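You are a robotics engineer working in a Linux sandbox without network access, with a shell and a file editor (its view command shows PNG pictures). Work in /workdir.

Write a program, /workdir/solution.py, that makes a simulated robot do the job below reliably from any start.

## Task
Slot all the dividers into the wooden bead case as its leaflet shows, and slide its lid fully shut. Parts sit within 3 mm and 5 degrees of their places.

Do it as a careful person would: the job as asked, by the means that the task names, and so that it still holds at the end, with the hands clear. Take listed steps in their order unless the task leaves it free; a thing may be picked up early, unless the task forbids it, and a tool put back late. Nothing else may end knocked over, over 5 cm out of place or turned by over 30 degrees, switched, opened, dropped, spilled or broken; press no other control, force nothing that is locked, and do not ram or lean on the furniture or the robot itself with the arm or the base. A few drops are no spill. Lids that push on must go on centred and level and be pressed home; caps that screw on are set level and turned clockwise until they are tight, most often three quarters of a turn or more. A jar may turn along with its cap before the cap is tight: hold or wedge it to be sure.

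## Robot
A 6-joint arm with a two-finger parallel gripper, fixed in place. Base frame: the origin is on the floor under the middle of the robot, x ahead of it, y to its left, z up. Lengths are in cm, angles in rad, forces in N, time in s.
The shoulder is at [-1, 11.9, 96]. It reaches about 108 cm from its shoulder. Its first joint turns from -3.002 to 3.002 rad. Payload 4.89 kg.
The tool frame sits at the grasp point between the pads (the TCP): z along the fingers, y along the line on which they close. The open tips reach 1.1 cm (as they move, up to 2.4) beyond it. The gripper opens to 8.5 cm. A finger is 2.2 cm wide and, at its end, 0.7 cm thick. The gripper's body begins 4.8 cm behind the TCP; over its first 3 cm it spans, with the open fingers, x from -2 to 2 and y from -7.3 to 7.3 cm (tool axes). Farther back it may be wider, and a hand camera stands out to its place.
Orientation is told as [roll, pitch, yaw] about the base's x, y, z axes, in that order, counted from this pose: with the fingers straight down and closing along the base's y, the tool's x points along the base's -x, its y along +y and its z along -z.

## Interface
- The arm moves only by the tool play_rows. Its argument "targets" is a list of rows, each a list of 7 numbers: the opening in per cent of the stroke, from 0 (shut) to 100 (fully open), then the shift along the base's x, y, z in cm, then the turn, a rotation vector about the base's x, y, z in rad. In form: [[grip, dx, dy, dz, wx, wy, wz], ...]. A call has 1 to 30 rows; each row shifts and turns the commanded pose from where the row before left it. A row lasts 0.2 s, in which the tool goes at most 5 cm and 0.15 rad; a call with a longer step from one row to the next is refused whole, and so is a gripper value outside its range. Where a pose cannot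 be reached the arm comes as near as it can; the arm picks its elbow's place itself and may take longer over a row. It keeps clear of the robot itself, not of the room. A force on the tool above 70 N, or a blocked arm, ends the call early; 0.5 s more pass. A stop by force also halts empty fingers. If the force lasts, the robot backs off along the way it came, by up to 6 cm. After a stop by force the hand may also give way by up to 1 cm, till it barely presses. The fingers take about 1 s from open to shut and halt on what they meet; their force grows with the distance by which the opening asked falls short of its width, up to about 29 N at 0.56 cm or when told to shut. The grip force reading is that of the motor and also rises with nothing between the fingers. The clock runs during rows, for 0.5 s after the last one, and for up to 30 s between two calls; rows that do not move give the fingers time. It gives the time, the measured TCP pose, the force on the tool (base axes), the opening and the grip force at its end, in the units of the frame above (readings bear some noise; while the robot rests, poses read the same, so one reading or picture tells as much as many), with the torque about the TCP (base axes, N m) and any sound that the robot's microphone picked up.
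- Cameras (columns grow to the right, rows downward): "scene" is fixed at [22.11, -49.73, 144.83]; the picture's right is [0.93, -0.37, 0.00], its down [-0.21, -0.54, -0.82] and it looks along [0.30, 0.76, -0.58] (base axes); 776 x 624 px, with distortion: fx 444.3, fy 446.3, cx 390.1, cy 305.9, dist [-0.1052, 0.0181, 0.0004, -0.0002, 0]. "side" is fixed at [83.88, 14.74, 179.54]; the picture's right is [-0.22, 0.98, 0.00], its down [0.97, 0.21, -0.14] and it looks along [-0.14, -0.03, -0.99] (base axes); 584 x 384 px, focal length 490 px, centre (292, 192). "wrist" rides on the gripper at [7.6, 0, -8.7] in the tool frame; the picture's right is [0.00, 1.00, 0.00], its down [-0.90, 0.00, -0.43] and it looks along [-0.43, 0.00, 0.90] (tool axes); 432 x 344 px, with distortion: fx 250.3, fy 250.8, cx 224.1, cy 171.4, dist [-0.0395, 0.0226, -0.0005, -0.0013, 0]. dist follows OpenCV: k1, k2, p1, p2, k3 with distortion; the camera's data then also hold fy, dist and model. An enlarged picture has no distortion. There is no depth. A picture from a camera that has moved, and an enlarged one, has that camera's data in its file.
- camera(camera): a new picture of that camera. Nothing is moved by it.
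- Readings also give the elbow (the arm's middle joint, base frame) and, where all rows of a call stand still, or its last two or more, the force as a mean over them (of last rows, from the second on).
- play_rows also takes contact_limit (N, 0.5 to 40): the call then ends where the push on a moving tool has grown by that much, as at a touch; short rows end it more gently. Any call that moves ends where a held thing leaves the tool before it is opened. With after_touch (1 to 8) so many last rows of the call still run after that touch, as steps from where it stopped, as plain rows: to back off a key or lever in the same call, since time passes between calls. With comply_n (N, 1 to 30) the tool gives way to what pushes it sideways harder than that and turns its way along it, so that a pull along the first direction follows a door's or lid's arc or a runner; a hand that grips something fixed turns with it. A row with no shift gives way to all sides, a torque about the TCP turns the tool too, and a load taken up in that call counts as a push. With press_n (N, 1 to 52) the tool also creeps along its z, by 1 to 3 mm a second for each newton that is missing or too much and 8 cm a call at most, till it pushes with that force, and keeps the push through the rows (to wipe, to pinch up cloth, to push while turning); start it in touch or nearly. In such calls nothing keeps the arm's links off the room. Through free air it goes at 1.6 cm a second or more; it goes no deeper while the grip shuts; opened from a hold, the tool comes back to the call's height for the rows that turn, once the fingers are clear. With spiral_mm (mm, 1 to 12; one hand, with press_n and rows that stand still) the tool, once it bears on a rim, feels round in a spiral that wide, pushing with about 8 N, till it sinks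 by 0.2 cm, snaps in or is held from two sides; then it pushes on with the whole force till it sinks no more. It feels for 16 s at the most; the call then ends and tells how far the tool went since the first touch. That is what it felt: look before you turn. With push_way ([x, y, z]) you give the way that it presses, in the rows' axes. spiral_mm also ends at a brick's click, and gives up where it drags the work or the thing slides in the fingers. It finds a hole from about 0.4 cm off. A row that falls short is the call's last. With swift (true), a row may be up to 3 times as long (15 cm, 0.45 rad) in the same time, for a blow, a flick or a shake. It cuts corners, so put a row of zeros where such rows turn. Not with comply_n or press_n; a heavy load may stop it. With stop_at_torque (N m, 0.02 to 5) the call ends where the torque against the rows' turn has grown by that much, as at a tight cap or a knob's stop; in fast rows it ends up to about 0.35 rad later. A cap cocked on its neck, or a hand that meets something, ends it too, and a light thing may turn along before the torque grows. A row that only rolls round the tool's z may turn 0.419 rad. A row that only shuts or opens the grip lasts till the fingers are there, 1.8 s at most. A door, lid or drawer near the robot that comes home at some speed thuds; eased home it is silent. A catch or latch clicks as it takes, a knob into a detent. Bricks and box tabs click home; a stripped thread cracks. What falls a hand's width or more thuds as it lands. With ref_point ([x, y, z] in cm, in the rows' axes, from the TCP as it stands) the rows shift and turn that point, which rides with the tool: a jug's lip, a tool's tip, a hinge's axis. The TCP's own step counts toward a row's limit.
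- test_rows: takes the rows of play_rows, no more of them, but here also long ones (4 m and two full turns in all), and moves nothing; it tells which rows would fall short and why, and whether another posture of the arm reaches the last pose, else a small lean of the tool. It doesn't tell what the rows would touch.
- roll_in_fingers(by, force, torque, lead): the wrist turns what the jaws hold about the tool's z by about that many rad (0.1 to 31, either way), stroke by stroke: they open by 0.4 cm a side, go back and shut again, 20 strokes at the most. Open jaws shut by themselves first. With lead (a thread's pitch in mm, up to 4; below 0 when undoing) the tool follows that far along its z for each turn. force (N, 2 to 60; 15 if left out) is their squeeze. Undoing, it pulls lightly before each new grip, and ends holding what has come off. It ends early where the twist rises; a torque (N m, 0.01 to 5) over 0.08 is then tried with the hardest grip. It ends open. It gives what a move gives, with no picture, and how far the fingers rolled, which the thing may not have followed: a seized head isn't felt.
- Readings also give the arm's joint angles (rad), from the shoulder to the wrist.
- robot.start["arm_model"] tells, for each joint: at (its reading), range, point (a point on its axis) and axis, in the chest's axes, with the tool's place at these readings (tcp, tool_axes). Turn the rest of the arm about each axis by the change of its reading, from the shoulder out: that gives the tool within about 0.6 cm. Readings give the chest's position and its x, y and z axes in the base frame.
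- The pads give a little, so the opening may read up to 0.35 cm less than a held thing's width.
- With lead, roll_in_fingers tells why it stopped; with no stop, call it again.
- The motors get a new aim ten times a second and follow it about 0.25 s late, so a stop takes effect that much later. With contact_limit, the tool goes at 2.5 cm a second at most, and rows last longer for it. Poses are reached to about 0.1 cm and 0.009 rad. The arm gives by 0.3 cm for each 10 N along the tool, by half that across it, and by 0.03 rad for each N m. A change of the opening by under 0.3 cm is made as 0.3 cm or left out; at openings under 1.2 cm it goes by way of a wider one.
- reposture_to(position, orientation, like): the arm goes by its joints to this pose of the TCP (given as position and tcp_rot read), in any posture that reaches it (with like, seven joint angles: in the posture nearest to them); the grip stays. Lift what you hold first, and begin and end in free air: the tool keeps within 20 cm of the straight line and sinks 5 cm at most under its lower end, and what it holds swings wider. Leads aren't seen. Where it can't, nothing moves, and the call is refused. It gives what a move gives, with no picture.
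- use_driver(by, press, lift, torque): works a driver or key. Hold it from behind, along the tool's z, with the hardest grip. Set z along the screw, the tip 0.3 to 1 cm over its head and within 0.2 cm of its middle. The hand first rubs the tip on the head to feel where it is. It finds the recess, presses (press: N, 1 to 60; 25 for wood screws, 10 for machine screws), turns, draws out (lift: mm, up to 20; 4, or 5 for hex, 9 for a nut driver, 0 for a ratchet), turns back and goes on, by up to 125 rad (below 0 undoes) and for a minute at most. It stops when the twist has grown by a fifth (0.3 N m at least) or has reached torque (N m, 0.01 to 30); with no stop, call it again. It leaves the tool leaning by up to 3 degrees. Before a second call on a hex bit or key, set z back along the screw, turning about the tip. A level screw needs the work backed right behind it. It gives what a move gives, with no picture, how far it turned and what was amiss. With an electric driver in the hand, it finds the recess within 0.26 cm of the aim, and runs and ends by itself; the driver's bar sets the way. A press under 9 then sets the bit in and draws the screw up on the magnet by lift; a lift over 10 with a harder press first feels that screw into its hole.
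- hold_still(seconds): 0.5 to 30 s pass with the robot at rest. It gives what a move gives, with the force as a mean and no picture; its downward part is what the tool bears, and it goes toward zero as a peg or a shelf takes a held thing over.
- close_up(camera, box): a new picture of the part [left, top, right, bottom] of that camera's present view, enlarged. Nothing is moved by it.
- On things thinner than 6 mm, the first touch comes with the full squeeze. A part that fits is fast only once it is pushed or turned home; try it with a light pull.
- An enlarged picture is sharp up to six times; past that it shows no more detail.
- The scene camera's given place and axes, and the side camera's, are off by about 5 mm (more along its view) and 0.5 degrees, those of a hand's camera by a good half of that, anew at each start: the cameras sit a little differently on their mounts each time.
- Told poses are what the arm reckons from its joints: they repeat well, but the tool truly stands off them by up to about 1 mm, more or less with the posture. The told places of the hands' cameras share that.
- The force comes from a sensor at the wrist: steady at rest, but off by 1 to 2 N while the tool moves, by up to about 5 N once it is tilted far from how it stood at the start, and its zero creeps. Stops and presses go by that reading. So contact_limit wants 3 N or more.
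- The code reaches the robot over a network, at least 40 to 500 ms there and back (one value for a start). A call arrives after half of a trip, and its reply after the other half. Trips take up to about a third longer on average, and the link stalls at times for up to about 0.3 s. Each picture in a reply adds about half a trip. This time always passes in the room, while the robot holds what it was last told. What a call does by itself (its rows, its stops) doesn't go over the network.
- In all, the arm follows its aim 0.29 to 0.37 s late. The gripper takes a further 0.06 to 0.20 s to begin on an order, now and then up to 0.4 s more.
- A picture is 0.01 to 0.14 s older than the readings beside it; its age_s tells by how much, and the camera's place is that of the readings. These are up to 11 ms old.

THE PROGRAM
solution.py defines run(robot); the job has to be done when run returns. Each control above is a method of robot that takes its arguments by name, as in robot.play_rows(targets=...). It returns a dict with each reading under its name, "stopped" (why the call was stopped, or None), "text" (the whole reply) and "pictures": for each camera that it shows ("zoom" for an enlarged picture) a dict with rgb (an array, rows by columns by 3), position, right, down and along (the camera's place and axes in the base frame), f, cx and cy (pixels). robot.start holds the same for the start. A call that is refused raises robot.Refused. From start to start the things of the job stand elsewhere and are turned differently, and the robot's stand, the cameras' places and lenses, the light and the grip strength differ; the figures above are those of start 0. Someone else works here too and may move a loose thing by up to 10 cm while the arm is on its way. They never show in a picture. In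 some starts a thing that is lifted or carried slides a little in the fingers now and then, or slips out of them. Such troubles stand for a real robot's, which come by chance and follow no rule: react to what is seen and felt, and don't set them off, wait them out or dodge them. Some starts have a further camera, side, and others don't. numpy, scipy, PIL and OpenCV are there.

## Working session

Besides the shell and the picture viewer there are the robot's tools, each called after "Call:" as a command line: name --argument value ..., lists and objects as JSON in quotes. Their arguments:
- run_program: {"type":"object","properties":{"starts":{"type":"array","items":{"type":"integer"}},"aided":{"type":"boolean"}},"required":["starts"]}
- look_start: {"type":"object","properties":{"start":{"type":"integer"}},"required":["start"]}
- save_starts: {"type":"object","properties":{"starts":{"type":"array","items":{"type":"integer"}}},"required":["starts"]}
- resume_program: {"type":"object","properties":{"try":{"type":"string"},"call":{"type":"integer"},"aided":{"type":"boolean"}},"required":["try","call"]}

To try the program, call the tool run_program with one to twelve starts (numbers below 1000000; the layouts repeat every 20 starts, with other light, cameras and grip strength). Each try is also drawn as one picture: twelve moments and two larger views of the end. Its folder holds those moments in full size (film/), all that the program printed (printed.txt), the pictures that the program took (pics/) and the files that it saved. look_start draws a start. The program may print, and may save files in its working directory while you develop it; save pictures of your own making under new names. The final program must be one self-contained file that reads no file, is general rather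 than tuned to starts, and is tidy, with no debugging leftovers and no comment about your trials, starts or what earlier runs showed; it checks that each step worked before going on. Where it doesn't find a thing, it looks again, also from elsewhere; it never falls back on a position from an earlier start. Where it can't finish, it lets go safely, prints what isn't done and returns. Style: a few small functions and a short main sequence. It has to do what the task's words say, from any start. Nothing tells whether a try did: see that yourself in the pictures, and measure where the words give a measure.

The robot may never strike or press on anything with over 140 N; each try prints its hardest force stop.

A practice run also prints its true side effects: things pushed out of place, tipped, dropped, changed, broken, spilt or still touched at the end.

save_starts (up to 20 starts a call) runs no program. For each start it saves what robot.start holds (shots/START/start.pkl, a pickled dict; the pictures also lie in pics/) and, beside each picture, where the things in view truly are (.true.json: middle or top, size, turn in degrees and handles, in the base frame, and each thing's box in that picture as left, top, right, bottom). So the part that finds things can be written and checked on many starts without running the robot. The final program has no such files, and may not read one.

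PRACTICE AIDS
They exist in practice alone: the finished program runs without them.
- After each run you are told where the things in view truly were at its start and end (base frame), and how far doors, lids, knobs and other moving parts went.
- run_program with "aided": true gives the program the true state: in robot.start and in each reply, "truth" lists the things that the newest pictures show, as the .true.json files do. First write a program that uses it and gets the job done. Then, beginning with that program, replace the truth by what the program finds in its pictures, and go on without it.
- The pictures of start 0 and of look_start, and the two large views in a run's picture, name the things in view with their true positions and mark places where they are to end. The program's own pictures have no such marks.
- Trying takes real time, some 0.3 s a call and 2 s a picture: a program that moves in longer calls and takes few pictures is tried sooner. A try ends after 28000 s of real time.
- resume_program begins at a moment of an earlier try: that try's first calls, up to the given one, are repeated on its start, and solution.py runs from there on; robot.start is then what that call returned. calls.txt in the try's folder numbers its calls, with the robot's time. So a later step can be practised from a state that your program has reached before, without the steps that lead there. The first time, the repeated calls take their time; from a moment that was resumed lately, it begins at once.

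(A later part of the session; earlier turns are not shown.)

View /workdir/pics/m_scene_0.png

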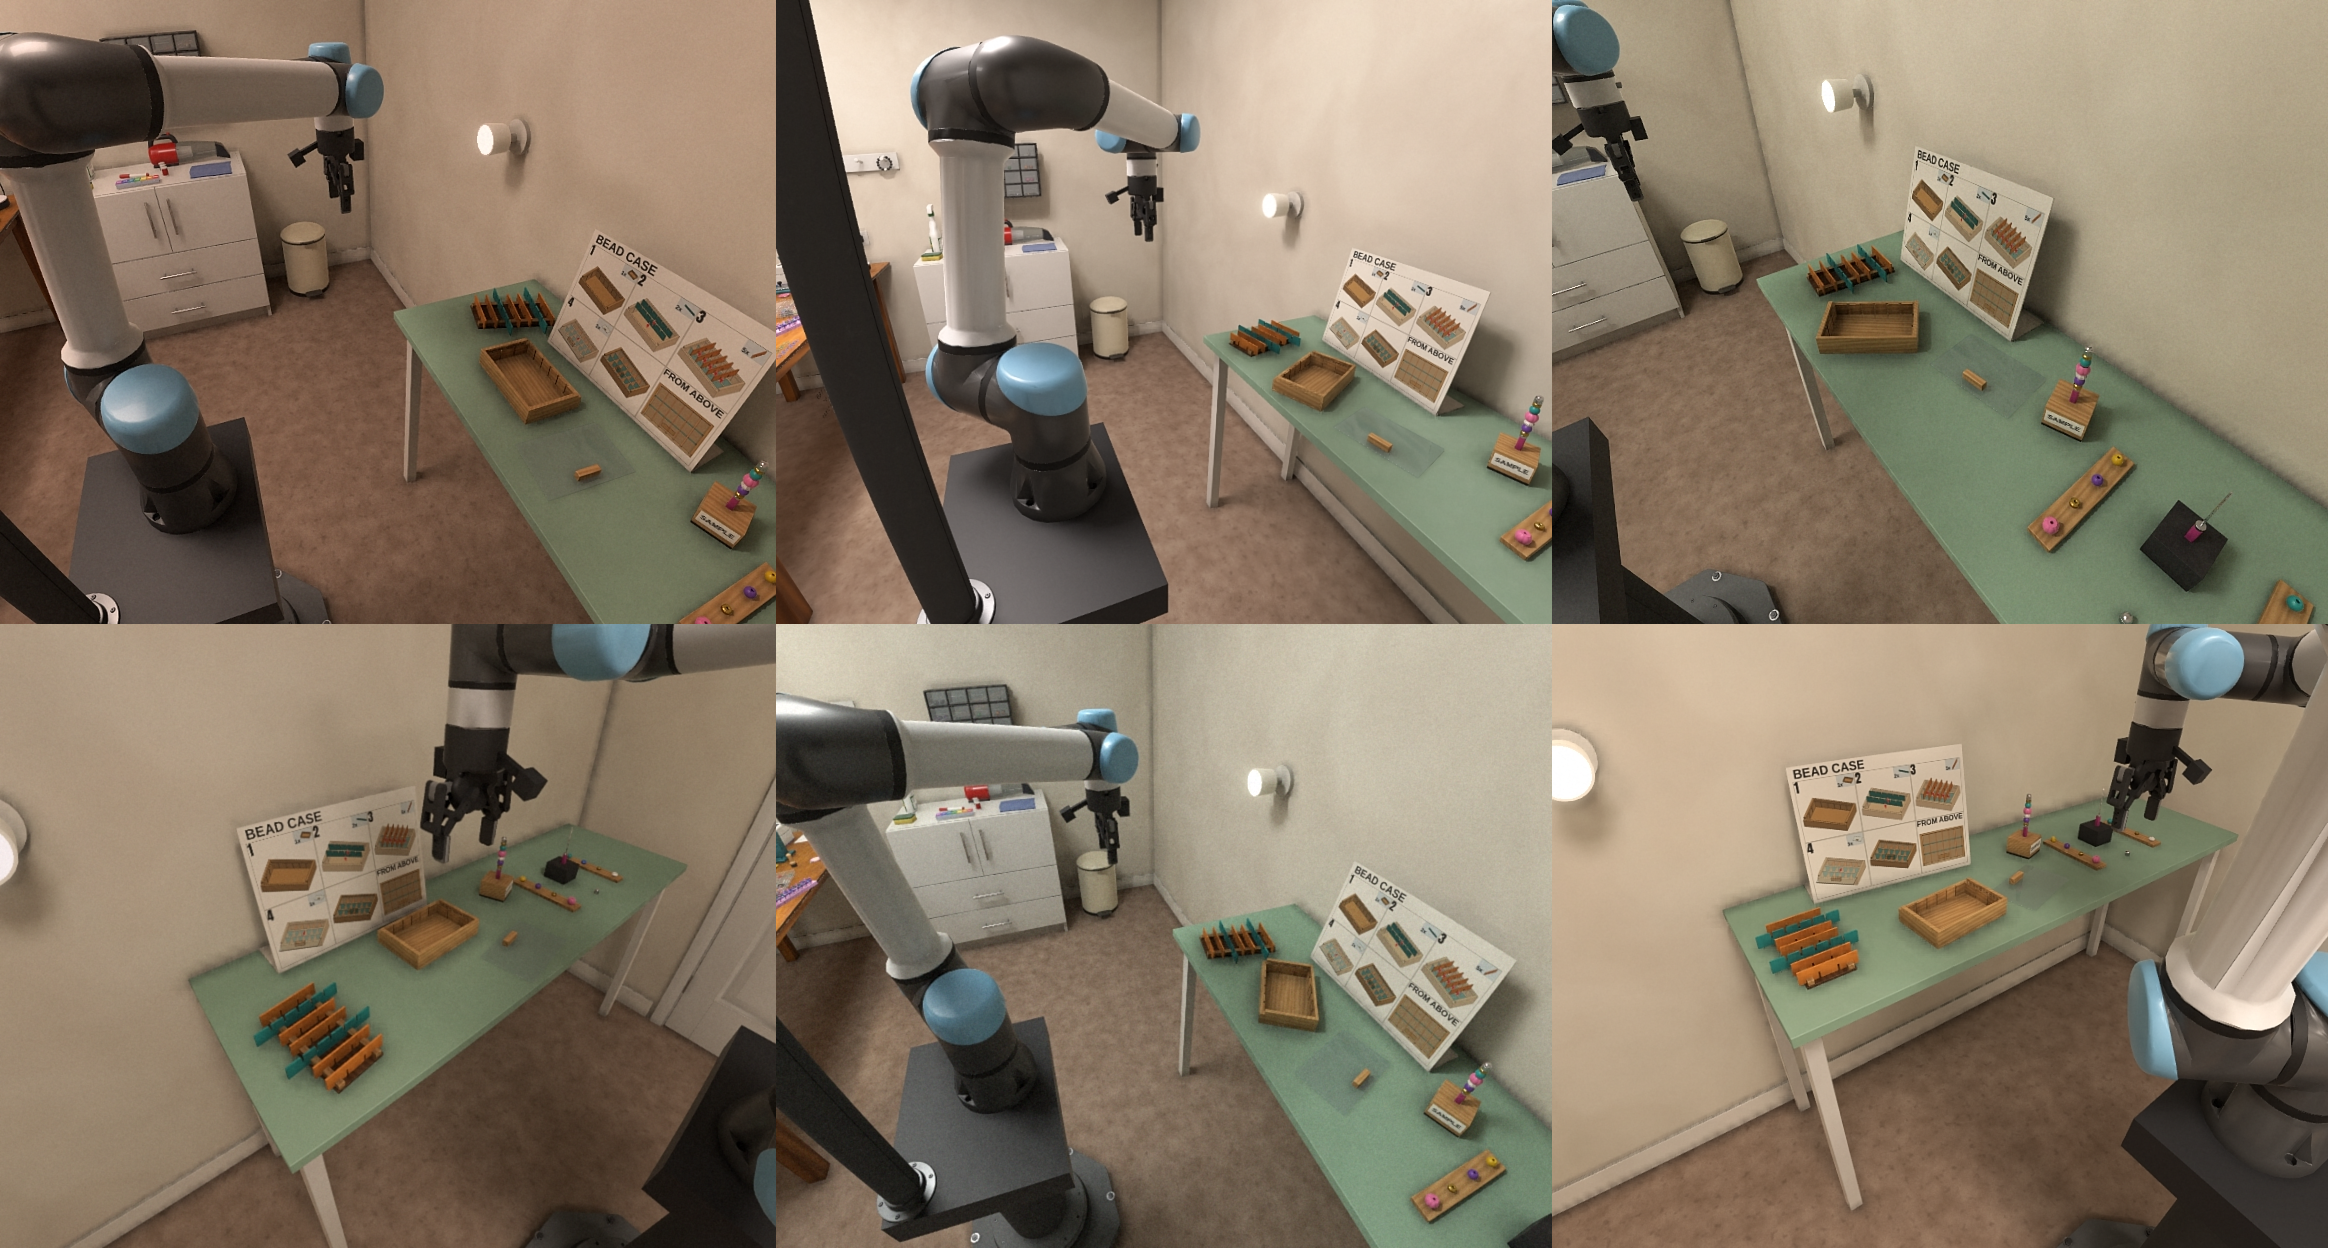

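View /workdir/pics/m_side_0.png

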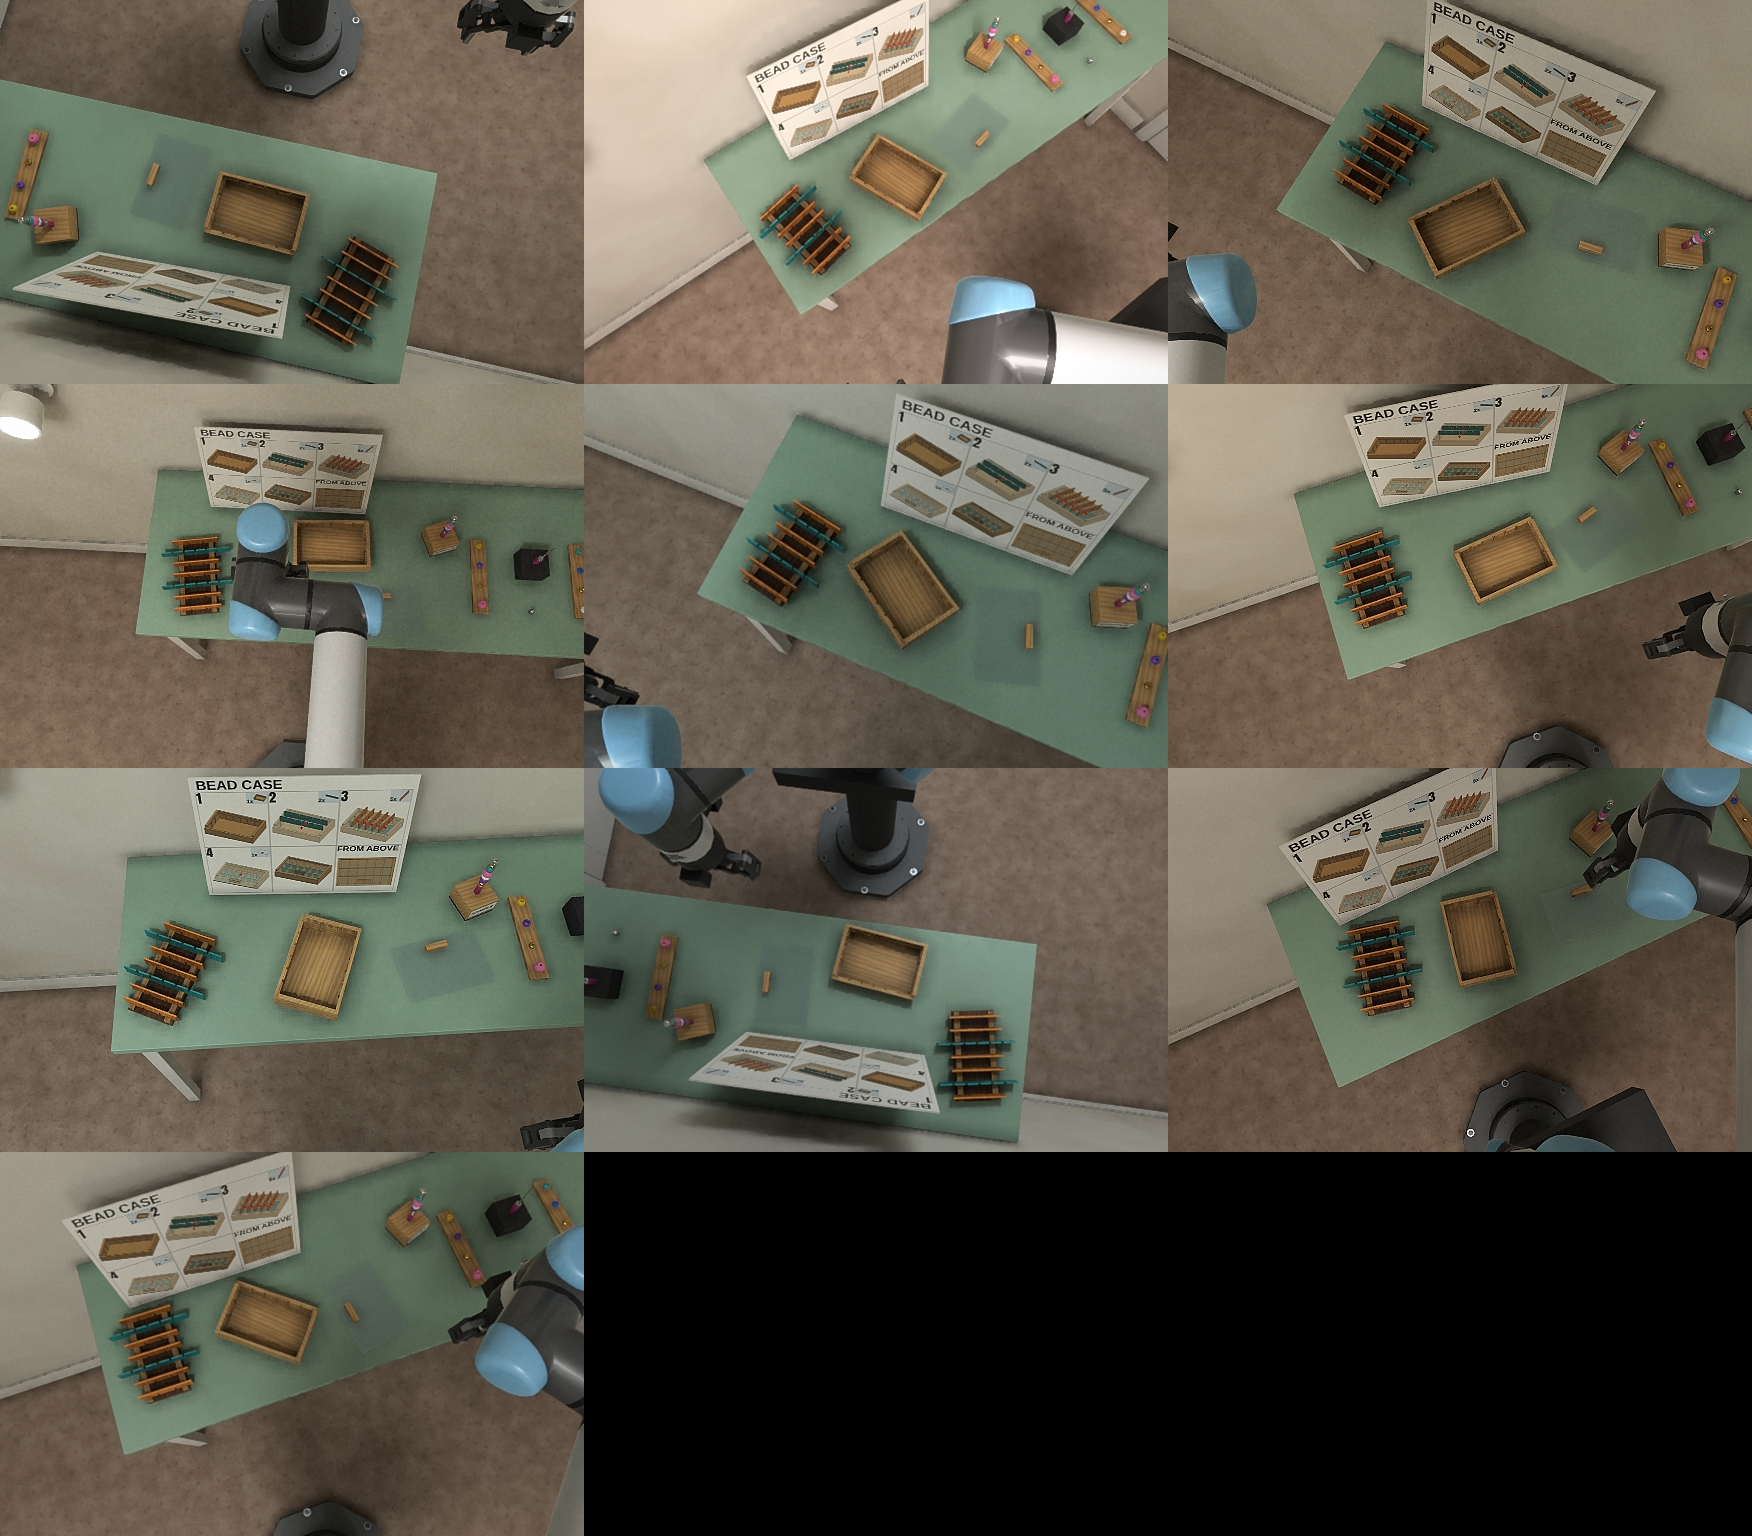

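```bash
cd /workdir; mkdir -p dev; cat > dev/base.py <<'EOF'
import numpy as np, cv2, pickle
from scipy.spatial.transform import Rotation as Rot
DOWN=np.diag([-1.,1.,-1.])
def rot(yaw,pitch=0.,roll=0.):
    return (Rot.from_euler('z',yaw)*Rot.from_euler('y',pitch)*Rot.from_euler('x',roll)).as_matrix()@DOWN
class Arm:
    def __init__(s,robot):
        s.r=robot; s.last=robot.start; s.grip=100
        s.p=np.array(s.last['position'],float); s.R=Rot.from_euler('xyz',s.last['tcp_rot']).as_matrix()@DOWN
    def go(s,p,R=None,grip=None,step=4.,**kw):
        p=np.array(p,float); R=s.R if R is None else R
        if grip is not None: s.grip=grip
        d=p-s.p; w=Rot.from_matrix(R@s.R.T).as_rotvec()
        n=max(1,int(np.ceil(max(np.linalg.norm(d)/step,np.linalg.norm(w)/0.14))))
        rows=[[s.grip,*(d/n),*(w/n)]]*n
        for i in range(0,n,30):
            s.last=s.r.play_rows(targets=[[float(v) for v in r] for r in rows[i:i+30]],**kw)
        s.p=p;s.R=R
        print('go',np.round(p,2),'->',s.last['position'],s.last['tcp_rot'],s.last['ft_force'],s.last['finger_gap'],s.last['stopped'],list(s.last.get('pictures',{})))
        return s.last
def save(name,pic):
    cv2.imwrite(name+'.png',pic['rgb'][...,::-1]); pickle.dump(pic,open(name+'.pkl','wb'))
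EOF
cat dev/base.py > solution.py; cat >> solution.py <<'EOF'
def run(robot):
    a=Arm(robot)
    print(robot.start['truth'])
    T={t['name']:t for t in robot.start['truth']}
    z=robot.close_up(camera='side',box=[170,0,430,130]); save('leaf',z['pictures']['zoom'])
    print(z['text']); print({k:v for k,v in z['pictures']['zoom'].items() if k!='rgb'}, z['pictures']['zoom']['rgb'].shape)
    c=np.array(T['wooden bead case']['centre'])
    r=a.go([70,-10,100],rot(0,-0.9))
    print(r['text'])
    save('leaf2',robot.camera(camera='wrist')['pictures']['wrist'])
    for i,b in enumerate([[0,0,216,172],[216,0,432,172],[108,86,324,258]]):
        save('leafz%d'%i,robot.close_up(camera='wrist',box=b)['pictures']['zoom'])
    for k,(p,R) in enumerate([(c+[0,0,14],rot(0)),(c+[0,0,10],rot(np.radians(-20))),(c+[-3,0,8],rot(np.radians(70)))]):
        a.go(p,R)
        save('case%d'%k,robot.close_up(camera='wrist',box=[0,0,432,344])['pictures']['zoom'])
    a.go([75,22,92],rot(np.radians(-24)))
    save('rack',robot.close_up(camera='wrist',box=[0,0,432,344])['pictures']['zoom'])
    a.go([72,-34,92],rot(0))
    save('lid',robot.close_up(camera='wrist',box=[0,0,432,344])['pictures']['zoom'])
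EOF
```

```text
(no output)
```

Call:
run_program --starts '[6]' --aided true

```text
start 6: the program ran to its end; ended at 20 s after 16 calls; force stops 0; side effects: none; picture: runs/002_start6/film.png
truly, at the start (base frame, cm): wooden bead case middle [78.1, -10.2, 76.1], turned 160.0 degrees; long divider middle [76.2, 21.5, 76.0], turned -114.0 degrees; long divider middle [84.4, 17.8, 76.0], turned -114.0 degrees; short divider middle [70.8, 24.0, 76.0], turned -114.0 degrees; short divider middle [73.5, 22.7, 76.0], turned -114.0 degrees; short divider middle [79.0, 20.2, 76.0], turned -114.0 degrees; short divider middle [81.7, 19.0, 76.0], turned -114.0 degrees; short divider middle [87.2, 16.5, 76.0], turned -114.0 degrees; sliding lid middle [77.6, -36.5, 74.9], turned 102.0 degrees
truly, at the end (base frame, cm): wooden bead case middle [78.1, -10.2, 76.1], turned 160.0 degrees; long divider middle [76.2, 21.5, 76.0], turned -114.0 degrees; long divider middle [84.4, 17.8, 76.0], turned -114.0 degrees; short divider middle [70.8, 24.0, 76.0], turned -114.0 degrees; short divider middle [73.5, 22.7, 76.0], turned -114.0 degrees; short divider middle [79.0, 20.2, 76.0], turned -114.0 degrees; short divider middle [81.7, 19.0, 76.0], turned -114.0 degrees; short divider middle [87.2, 16.5, 76.0], turned -114.0 degrees; sliding lid middle [77.6, -36.5, 74.9], turned 102.0 degrees; pink melon bead middle [75.1, -56.0, 75.8], turned -90.0 degrees; sample stand middle [92.1, -45.5, 82.3], turned -70.0 degrees; gold spacer bead middle [80.3, -56.0, 75.4], turned -90.0 degrees; pin board middle [82.9, -56.0, 74.7], turned -90.0 degrees; purple round bead middle [85.5, -56.0, 75.7], turned -90.0 degrees; yellow round bead middle [90.7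, -56.0, 75.7], turned -90.0 degrees; case leaflet middle [102.0, -8.6, 88.9], turned -93.0 degrees
.2, 76.1], 'size': [19.8, 13.2, 4.2], 'yaw': 160.0, 'tilt': 0, 'foot_top_z': [74.0, 78.2]}, {'name': 'long divider', 'centre': [76.2, 21.5, 76.0], 'size': [17.9, 0.3, 2.8], 'yaw': -114.0, 'tilt': 0, 'foot_top_z': [74.6, 77.4]}, {'name': 'long divider', 'centre': [84.4, 17.8, 76.0], 'size': [17.9, 0.3, 2.8], 'yaw': -114.0, 'tilt': 0, 'foot_top_z': [74.6, 77.4]}, {'name': 'short divider', 'centre': [70.8, 24.0, 76.0], 'size': [11.9, 0.3, 2.8], 'yaw': -114.0, 'tilt': 0, 'foot_top_z': [74.6, 77.4]}, {'name': 'short divider', 'centre': [73.5, 22.7, 76.0], 'size': [11.9, 0.3, 2.8], 'yaw': -114.0, 'tilt': 0, 'foot_top_z': [74.6, 77.4]}, {'name': 'short divider', 'centre': [79.0, 20.2, 76.0], 'size': [11.9, 0.3, 2.8], 'yaw': -114.0, 'tilt': 0, 'foot_top_z': [74.6, 77.4]}, {'name': 'short divider', 'centre': [81.7, 19.0, 76.0], 'size': [11.9, 0.3, 2.8], 'yaw': -114.0, 'tilt': 0, 'foot_top_z': [74.6, 77.4]}, {'name': 'short divider', 'centre': [87.2, 16.5, 76.0], 'size': [11.9, 0.3, 2.8], 'yaw': -114.0, 'tilt': 0, 'foot_top_z': [74.6, 77.4]}, {'name': 'sliding lid', 'centre': [77.6, -36.5, 74.9], 'size': [18.8, 12.6, 1.9], 'yaw': 102.0, 'tilt': 0, 'foot_top_z': [74.0, 75.9]}]
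2.25 times; it has an f, cx and cy of its own
{'position': array([ 33.44,  -2.72, 175.79]), 'right': array([-0.0576, -0.9983,  0.    ]), 'down': array([-0.9061,  0.0522, -0.4198]), 'along': array([ 0.4191, -0.0242, -0.9076]), 'f': 1184.9, 'cx': 274.0, 'cy': 431.3, 'age_s': 0.032} (384, 584, 3)
go [ 70. -10. 100.] -> [69.97, -10.0, 100.04] [0.002, -0.897, -0.003] [0.0, -0.9, -0.7] 8.51 None []
t: 3.4
position: [69.97, -10.0, 100.04]
tcp_rot: [0.002, -0.897, -0.003]
ft_force: [0.0, -0.9, -0.7]
wrist_torque: [0.09, -0.1, 0.1]
finger_gap: 8.51
grasp_force: 0.1
joint angles: [-0.513, 0.269, 0.0, 2.145, 3.243, 1.178, -0.335]
elbow: [16.21, -4.9, 137.01]
joints allow a turn about the tool's z of: [3.316, -2.618]
chest position: [0.01, -0.01, 96.0]
chest axes: [[1.0, 0.0001, 0.0], [-0.0001, 1.0, 0.0], [0.0, 0.0, 1.0]]
go [ 78.1 -10.2  90.1] -> [78.1, -10.24, 90.12] [0.0, 0.002, 0.002] [1.1, 0.1, -0.1] 8.51 None []
go [ 78.1 -10.2  86.1] -> [78.06, -10.16, 86.12] [0.0, 0.002, -0.353] [0.6, -0.5, 0.4] 8.51 None []
go [ 75.1 -10.2  84.1] -> [75.11, -10.19, 84.09] [0.002, -0.002, 1.22] [1.4, 0.6, 0.4] 8.51 None []
go [75. 22. 92.] -> [74.97, 21.99, 92.04] [-0.006, 0.0, -0.417] [0.2, -0.2, -0.7] 8.51 None []
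go [ 72. -34.  92.] -> [71.93, -33.99, 92.01] [0.009, -0.002, -0.002] [0.3, 0.5, -0.6] 8.51 None []
```

```bash
cd /workdir; ls runs/002_start6 runs/002_start6/*/ ; cat runs/002_start6/calls.txt | cut -c1-200; head -c 600 runs/002_start6/printed.txt; python3 -c "
from PIL import Image
import glob
for f in sorted(glob.glob('runs/002_start6/*.png')): print(f,Image.open(f).size)
"
cat > dev/mont.py <<'EOF'
import sys
from PIL import Image
out=sys.argv[1]; c=int(sys.argv[2]); sc=float(sys.argv[3])
ims=[Image.open(f).convert('RGB') for f in sys.argv[4:]]
ims=[i.resize((int(i.width*sc),int(i.height*sc)),Image.LANCZOS) for i in ims]
W=max(i.width for i in ims);H=max(i.height for i in ims)
M=Image.new('RGB',(W*c,H*((len(ims)+c-1)//c)))
for k,i in enumerate(ims): M.paste(i,(k%c*W,k//c*H))
M.save(out)
EOF
cd runs/002_start6; python3 ../../dev/mont.py ../../pics/a.png 2 1.5 leaf.png leaf2.png leafz0.png leafz1.png;  python3 ../../dev/mont.py ../../pics/b.png 3 1.4 case0.png case1.png case2.png rack.png lid.png
```

```text
runs/002_start6:
calls.txt
case0.pkl
case0.png
case1.pkl
case1.png
case2.pkl
case2.png
film
film.png
leaf.pkl
leaf.png
leaf2.pkl
leaf2.png
leafz0.pkl
leafz0.png
leafz1.pkl
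leafz1.png
leafz2.pkl
leafz2.png
lid.pkl
lid.png
pics
printed.txt
rack.pkl
rack.png
solution.py

runs/002_start6/film/:
00_0s.png
01_0s.png
02_7s.png
03_7s.png
04_7s.png
05_12s.png
06_12s.png
07_20s.png
08_20s.png
09_20s.png
10_20s.png
11_20s.png

runs/002_start6/pics/:
000_scene.json
000_scene.png
000_side.json
000_side.png
000_wrist.json
000_wrist.png
001_zoom.json
001_zoom.png
003_wrist.json
003_wrist.png
004_zoom.json
004_zoom.png
005_zoom.json
005_zoom.png
006_zoom.json
006_zoom.png
009_zoom.json
009_zoom.png
011_zoom.json
011_zoom.png
014_zoom.json
014_zoom.png
016_zoom.json
016_zoom.png
019_zoom.json
019_zoom.png
1 0.2 s close_up
2 3.4 s play_rows
3 3.6 s camera
4 3.9 s close_up
5 4.2 s close_up
6 4.4 s close_up
7 6.8 s play_rows
8 7.0 s close_up
9 8.5 s play_rows
10 8.7 s close_up
11 12.1 s play_rows
12 12.3 s close_up
13 15.7 s play_rows
14 15.8 s close_up
15 19.8 s play_rows
16 19.9 s close_up
[{'name': 'wooden bead case', 'centre': [78.1, -10.2, 76.1], 'size': [19.8, 13.2, 4.2], 'yaw': 160.0, 'tilt': 0, 'foot_top_z': [74.0, 78.2]}, {'name': 'long divider', 'centre': [76.2, 21.5, 76.0], 'size': [17.9, 0.3, 2.8], 'yaw': -114.0, 'tilt': 0, 'foot_top_z': [74.6, 77.4]}, {'name': 'long divider', 'centre': [84.4, 17.8, 76.0], 'size': [17.9, 0.3, 2.8], 'yaw': -114.0, 'tilt': 0, 'foot_top_z': [74.6, 77.4]}, {'name': 'short divider', 'centre': [70.8, 24.0, 76.0], 'size': [11.9, 0.3, 2.8], 'yaw': -114.0, 'tilt': 0, 'foot_top_z': [74.6, 77.4]}, {'name': 'short divider', 'centre': [73.5, 22.7, runs/002_start6/case0.png (432, 343)
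runs/002_start6/case1.png (432, 343)
runs/002_start6/case2.png (432, 343)
runs/002_start6/film.png (1280, 1000)
runs/002_start6/leaf.png (584, 384)
runs/002_start6/leaf2.png (432, 344)
runs/002_start6/leafz0.png (432, 343)
runs/002_start6/leafz1.png (432, 343)
runs/002_start6/leafz2.png (432, 343)
runs/002_start6/lid.png (432, 343)
runs/002_start6/rack.png (432, 343)
```

View /workdir/pics/a.png

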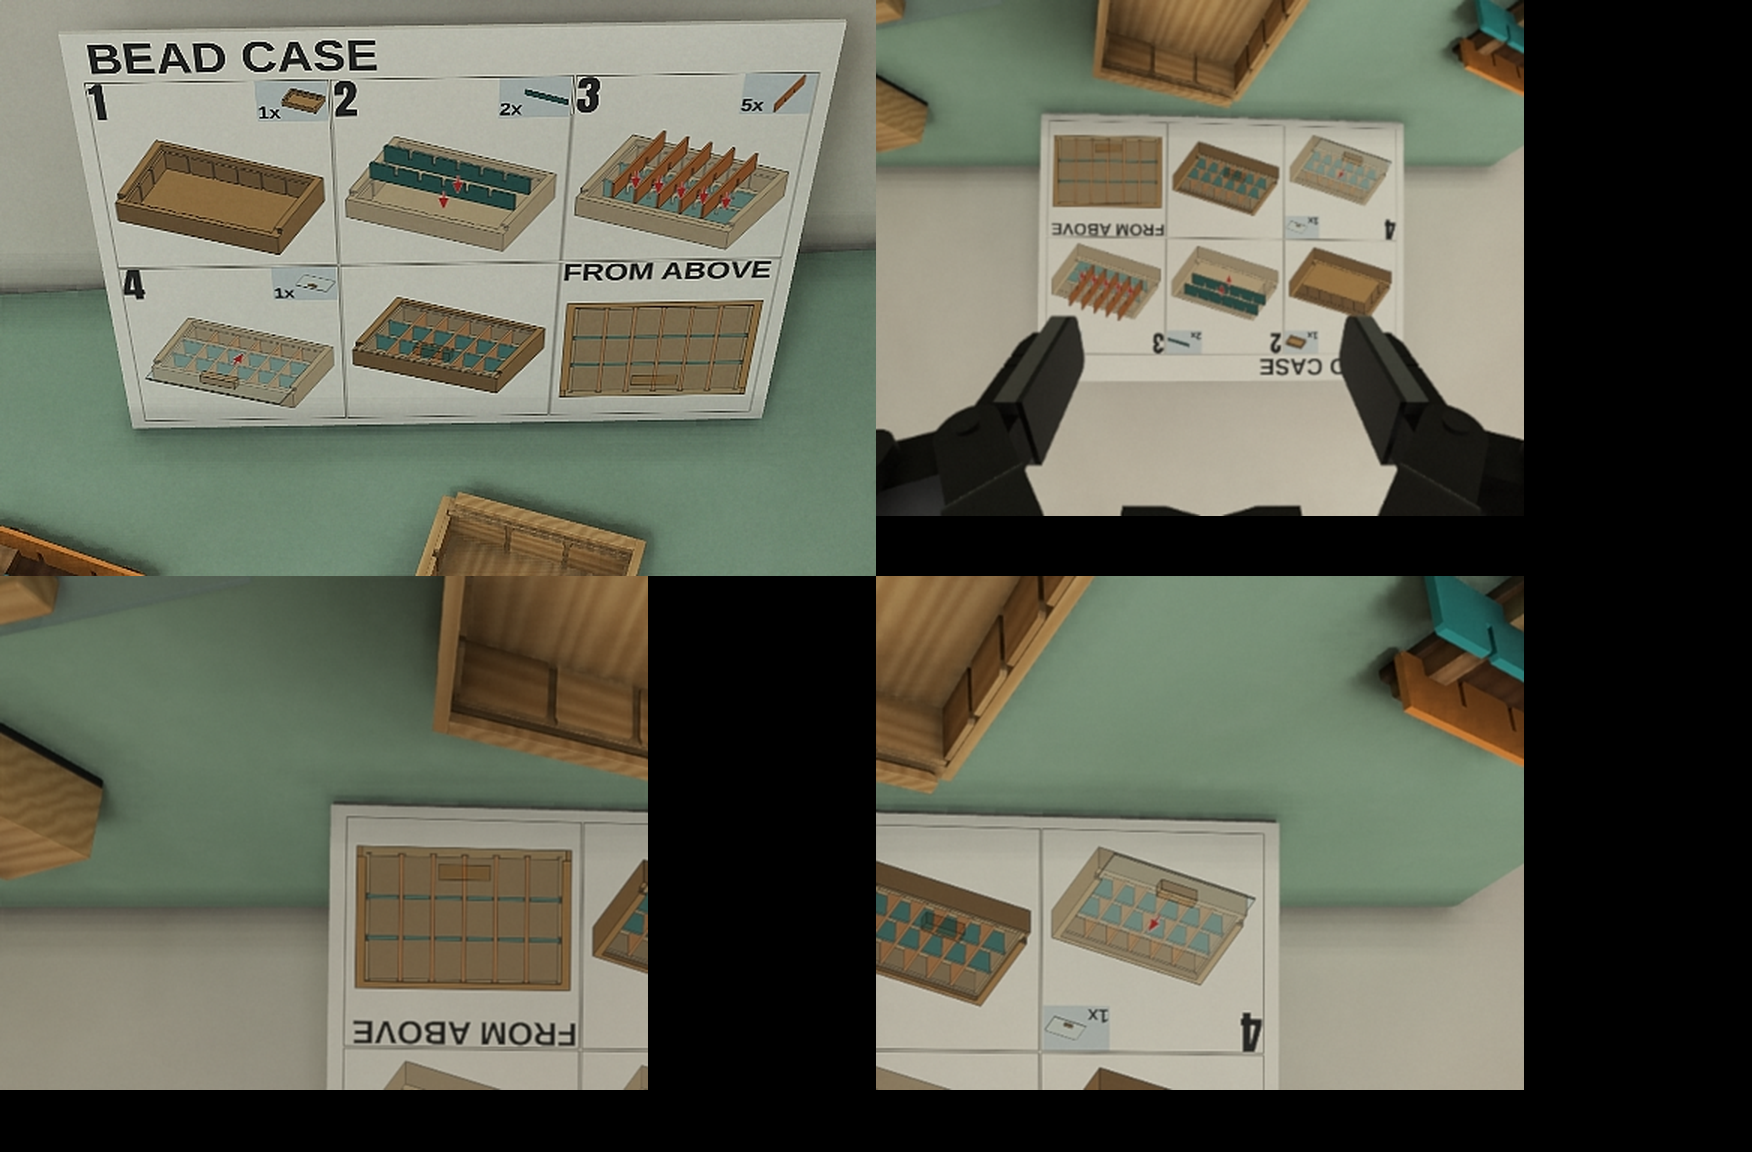

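View /workdir/pics/b.png

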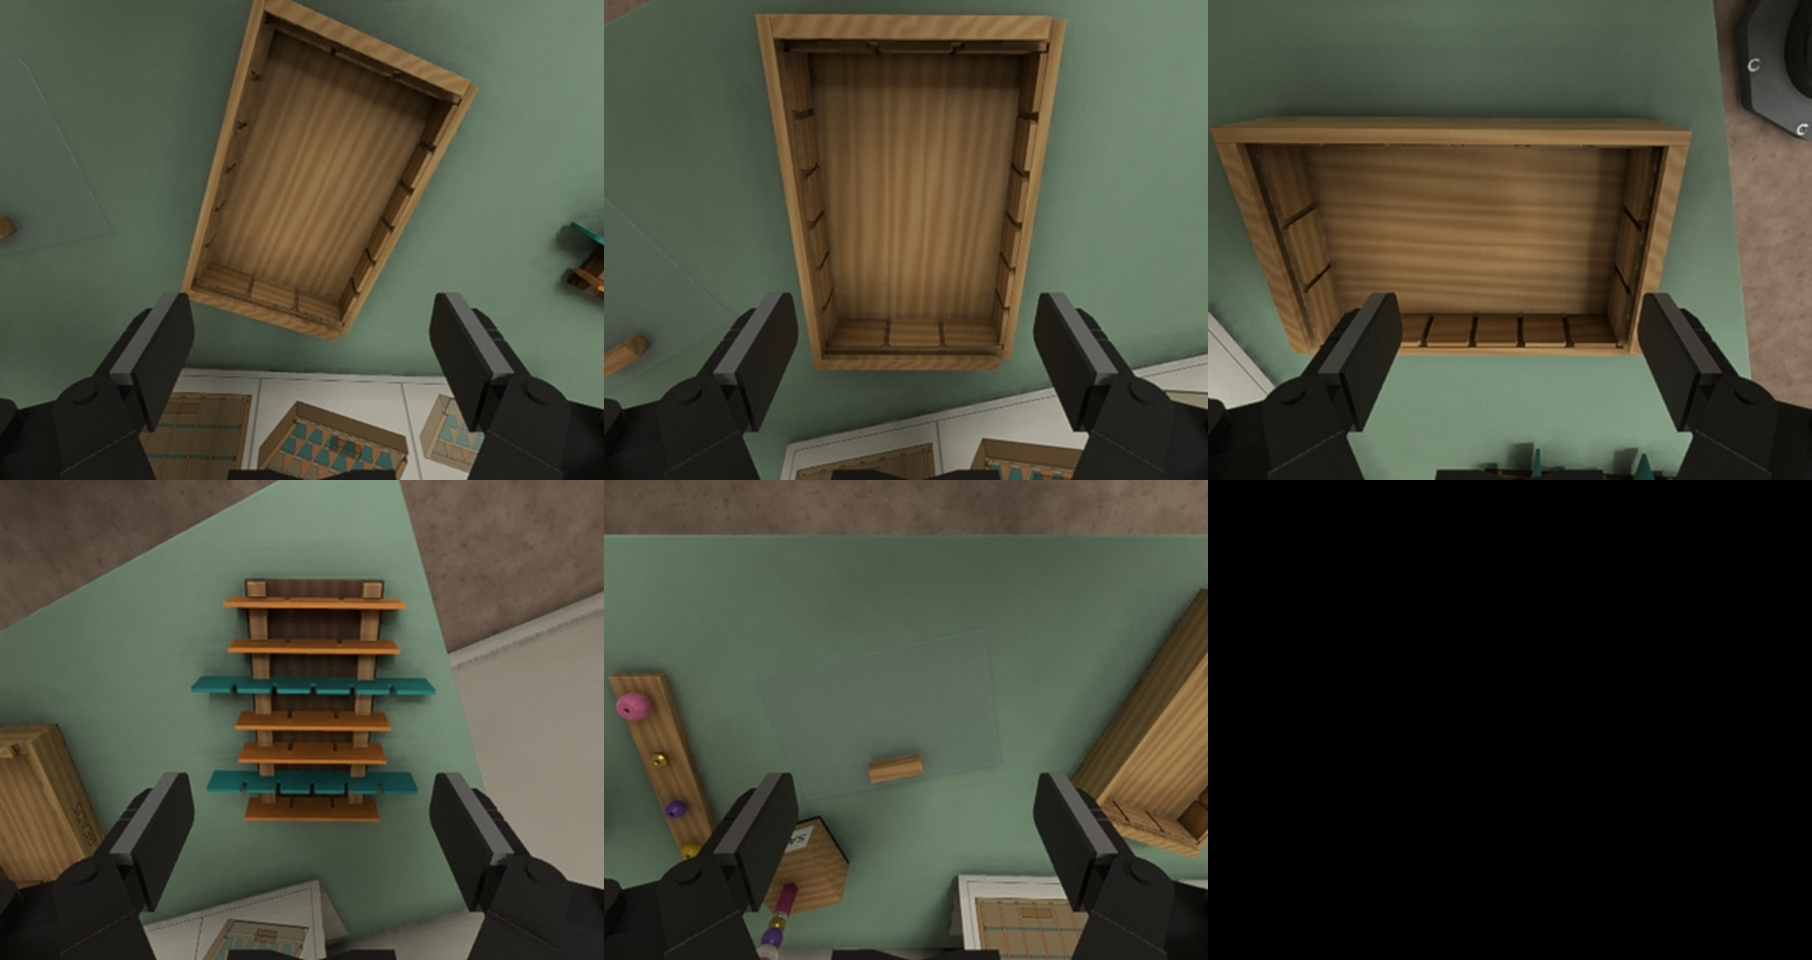

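```bash
cd /workdir; cat >> dev/base.py <<'EOF'
def project(pic,P):
    P=np.atleast_2d(P)-pic['position']
    x=P@pic['right'];y=P@pic['down'];z=P@pic['along']
    x=x/z;y=y/z
    if pic.get('dist') is not None:
        k1,k2,p1,p2,k3=pic['dist'];r=x*x+y*y;g=1+k1*r+k2*r*r+k3*r**3
        x,y=x*g+2*p1*x*y+p2*(r+2*x*x),y*g+p1*(r+2*y*y)+2*p2*x*y
    return np.c_[pic['f']*x+pic['cx'],pic.get('fy',pic['f'])*y+pic['cy']]
def zoom_at(robot,P,mag,name,cam='wrist',pic=None):
    u,v=project(pic,P)[0]; H,W=pic['rgb'].shape[:2]
    w,h=W/mag/2,H/mag/2
    u=np.clip(u,w,W-w);v=np.clip(v,h,H-h)
    z=robot.close_up(camera=cam,box=[float(u-w),float(v-h),float(u+w),float(v+h)])['pictures']['zoom']
    save(name,z); return z
def frame(t):
    c=np.array(t['centre'],float); c[2]=74; R=Rot.from_euler('z',t['yaw'],degrees=True).as_matrix()
    return lambda *p: c+R@np.array(p,float)
EOF
cat dev/base.py > solution.py; cat >> solution.py <<'EOF'
def run(robot):
    a=Arm(robot)
    T={t['name']:t for t in robot.start['truth']}
    C=frame(T['wooden bead case']); y=np.radians(T['wooden bead case']['yaw'])
    def shots(tag,pts,mag):
        pic=robot.camera(camera='wrist')['pictures']['wrist']; save(tag,pic)
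        for i,P in enumerate(pts): zoom_at(robot,P,mag,f'{tag}_{i}',pic=pic)
    # from above, at the corners
    a.go(C(0,0,20),rot(y-np.pi))
    a.go(C(1.5,-6,9),rot(y-np.pi)); shots('top1',[C(9,-5.8,3.6),C(9,-2,3.6),C(6,-6,3.6),C(3,-6,3.6)],6)
    a.go(C(1.5,6,9),rot(y-np.pi)); shots('top2',[C(9,5.8,3.6),C(9,2,3.6),C(6,6,3.6),C(3,6,3.6)],6)
    # looking at the far end wall
    a.go(C(-2,0,8),rot(y-np.pi,-0.6)); shots('end',[C(-9,-5.5,3),C(-9,-2,3),C(-9,2,3),C(-9,5.5,3),C(-9,2,1)],6)
    a.go(C(-2,0,14),rot(y-np.pi))
    # from the front
    a.go(C(6,-9,14),rot(y+np.pi/2-2*np.pi))
    a.go(C(8,-9,6),rot(y+np.pi/2,-0.8)); shots('front',[C(9.2,-6.6,3.6),C(9,6,3.6),C(6,6,3),C(6,-6,3.2),C(3,6,1)],6)
    a.go(C(6,-9,16),rot(y+np.pi/2))
    L=frame(T['sliding lid']); yl=np.radians(T['sliding lid']['yaw'])
    a.go(L(0,0,20),rot(yl-np.pi/2))
    a.go(L(0,-4,8),rot(yl-np.pi/2)); shots('lid',[L(0,-4.5,1),L(9.4,6.3,0),L(-9.4,6.3,0),L(9.4,-6.3,0)],4)
    a.go(L(0,0,20),rot(yl-np.pi/2))
    d=[t for t in robot.start['truth'] if 'divider' in t['name']]
    D=frame(d[0]); yd=np.radians(d[0]['yaw'])
    a.go(D(0,0,20),rot(yd+np.pi/2))
    a.go(D(0,-5,8),rot(yd+np.pi/2,-0.6)); shots('rack',[D(0,0,2.5),D(8,0,2),D(4,-6,1.5),D(0,-6,2)],4)
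EOF
```

```text
(no output)
```

Call:
run_program --starts '[6]' --aided true

```text
start 6: the program ran to its end; ended at 40 s after 45 calls; force stops 0; side effects: none; picture: runs/003_start6/film.png
truly, at the start (base frame, cm): wooden bead case middle [78.1, -10.2, 76.1], turned 160.0 degrees; long divider middle [76.2, 21.5, 76.0], turned -114.0 degrees; long divider middle [84.4, 17.8, 76.0], turned -114.0 degrees; short divider middle [70.8, 24.0, 76.0], turned -114.0 degrees; short divider middle [73.5, 22.7, 76.0], turned -114.0 degrees; short divider middle [79.0, 20.2, 76.0], turned -114.0 degrees; short divider middle [81.7, 19.0, 76.0], turned -114.0 degrees; short divider middle [87.2, 16.5, 76.0], turned -114.0 degrees; sliding lid middle [77.6, -36.5, 74.9], turned 102.0 degrees
truly, at the end (base frame, cm): wooden bead case middle [78.1, -10.2, 76.1], turned 160.0 degrees; long divider middle [76.2, 21.5, 76.0], turned -114.0 degrees; long divider middle [84.4, 17.8, 76.0], turned -114.0 degrees; short divider middle [70.8, 24.0, 76.0], turned -114.0 degrees; short divider middle [73.5, 22.7, 76.0], turned -114.0 degrees; short divider middle [79.0, 20.2, 76.0], turned -114.0 degrees; short divider middle [81.7, 19.0, 76.0], turned -114.0 degrees; short divider middle [87.2, 16.5, 76.0], turned -114.0 degrees; sliding lid middle [77.6, -36.5, 74.9], turned 102.0 degrees; divider rack middle [79.0, 20.2, 74.8], turned -114.0 degrees; case leaflet middle [102.0, -8.6, 88.9], turned -93.0 degrees
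go [ 78.1 -10.2  94. ] -> [78.07, -10.2, 94.02] [-0.002, 0.0, -0.345] [1.0, -0.5, -0.1] 8.51 None []
go [78.74 -4.05 83.  ] -> [78.7, -4.06, 83.07] [-0.002, 0.0, -0.345] [1.2, -0.2, 1.2] 8.51 None []
go [ 74.64 -15.33  83.  ] -> [74.65, -15.36, 83.07] [0.003, -0.002, -0.345] [0.3, 0.2, 0.1] 8.51 None []
go [ 79.98 -10.88  82.  ] -> [79.96, -10.94, 82.06] [-0.002, -0.597, -0.351] [0.1, -0.8, -0.5] 8.51 None []
go [ 79.98 -10.88  88.  ] -> [79.99, -10.9, 88.03] [0.002, 0.0, -0.352] [-0.8, -0.4, -0.2] 8.51 None []
go [75.54  0.31 88.  ] -> [75.56, 0.26, 88.03] [0.0, 0.0, -1.92] [0.6, -0.9, -0.4] 8.51 None []
go [73.66  0.99 80.  ] -> [73.68, 0.92, 80.13] [0.0, -0.8, -1.918] [1.8, -1.9, 0.8] 8.51 None []
go [75.54  0.31 90.  ] -> [75.56, 0.24, 90.1] [0.0, -0.002, -1.916] [0.5, -0.6, -0.3] 8.51 None []
go [ 77.6 -36.5  94. ] -> [77.6, -36.56, 94.04] [0.005, 0.0, 0.206] [0.7, 0.0, 0.1] 8.51 None []
go [ 81.51 -35.67  82.  ] -> [81.56, -35.69, 82.12] [0.004, 0.0, 0.204] [1.0, 0.3, -0.2] 8.51 None []
go [ 77.6 -36.5  94. ] -> [77.59, -36.54, 94.08] [0.004, -0.002, 0.204] [1.2, 0.2, -0.7] 8.51 None []
go [76.2 21.5 94. ] -> [76.29, 21.51, 94.08] [-0.004, 0.0, -0.422] [1.0, -0.8, -0.1] 8.51 None []
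go [71.63 23.53 82.  ] -> [71.73, 23.6, 82.13] [0.003, -0.595, -0.42] [1.2, -1.1, -0.5] 8.51 None []
```

```bash
cd /workdir/runs/003_start6; python3 ../../dev/mont.py ../../pics/a.png 4 1 top1_?.png top2_?.png end_[0-3].png front_[0-3].png;  python3 ../../dev/mont.py ../../pics/b.png 4 1 lid_?.png rack_?.png top1.png end.png front.png rack.png
```

```text
(no output)
```

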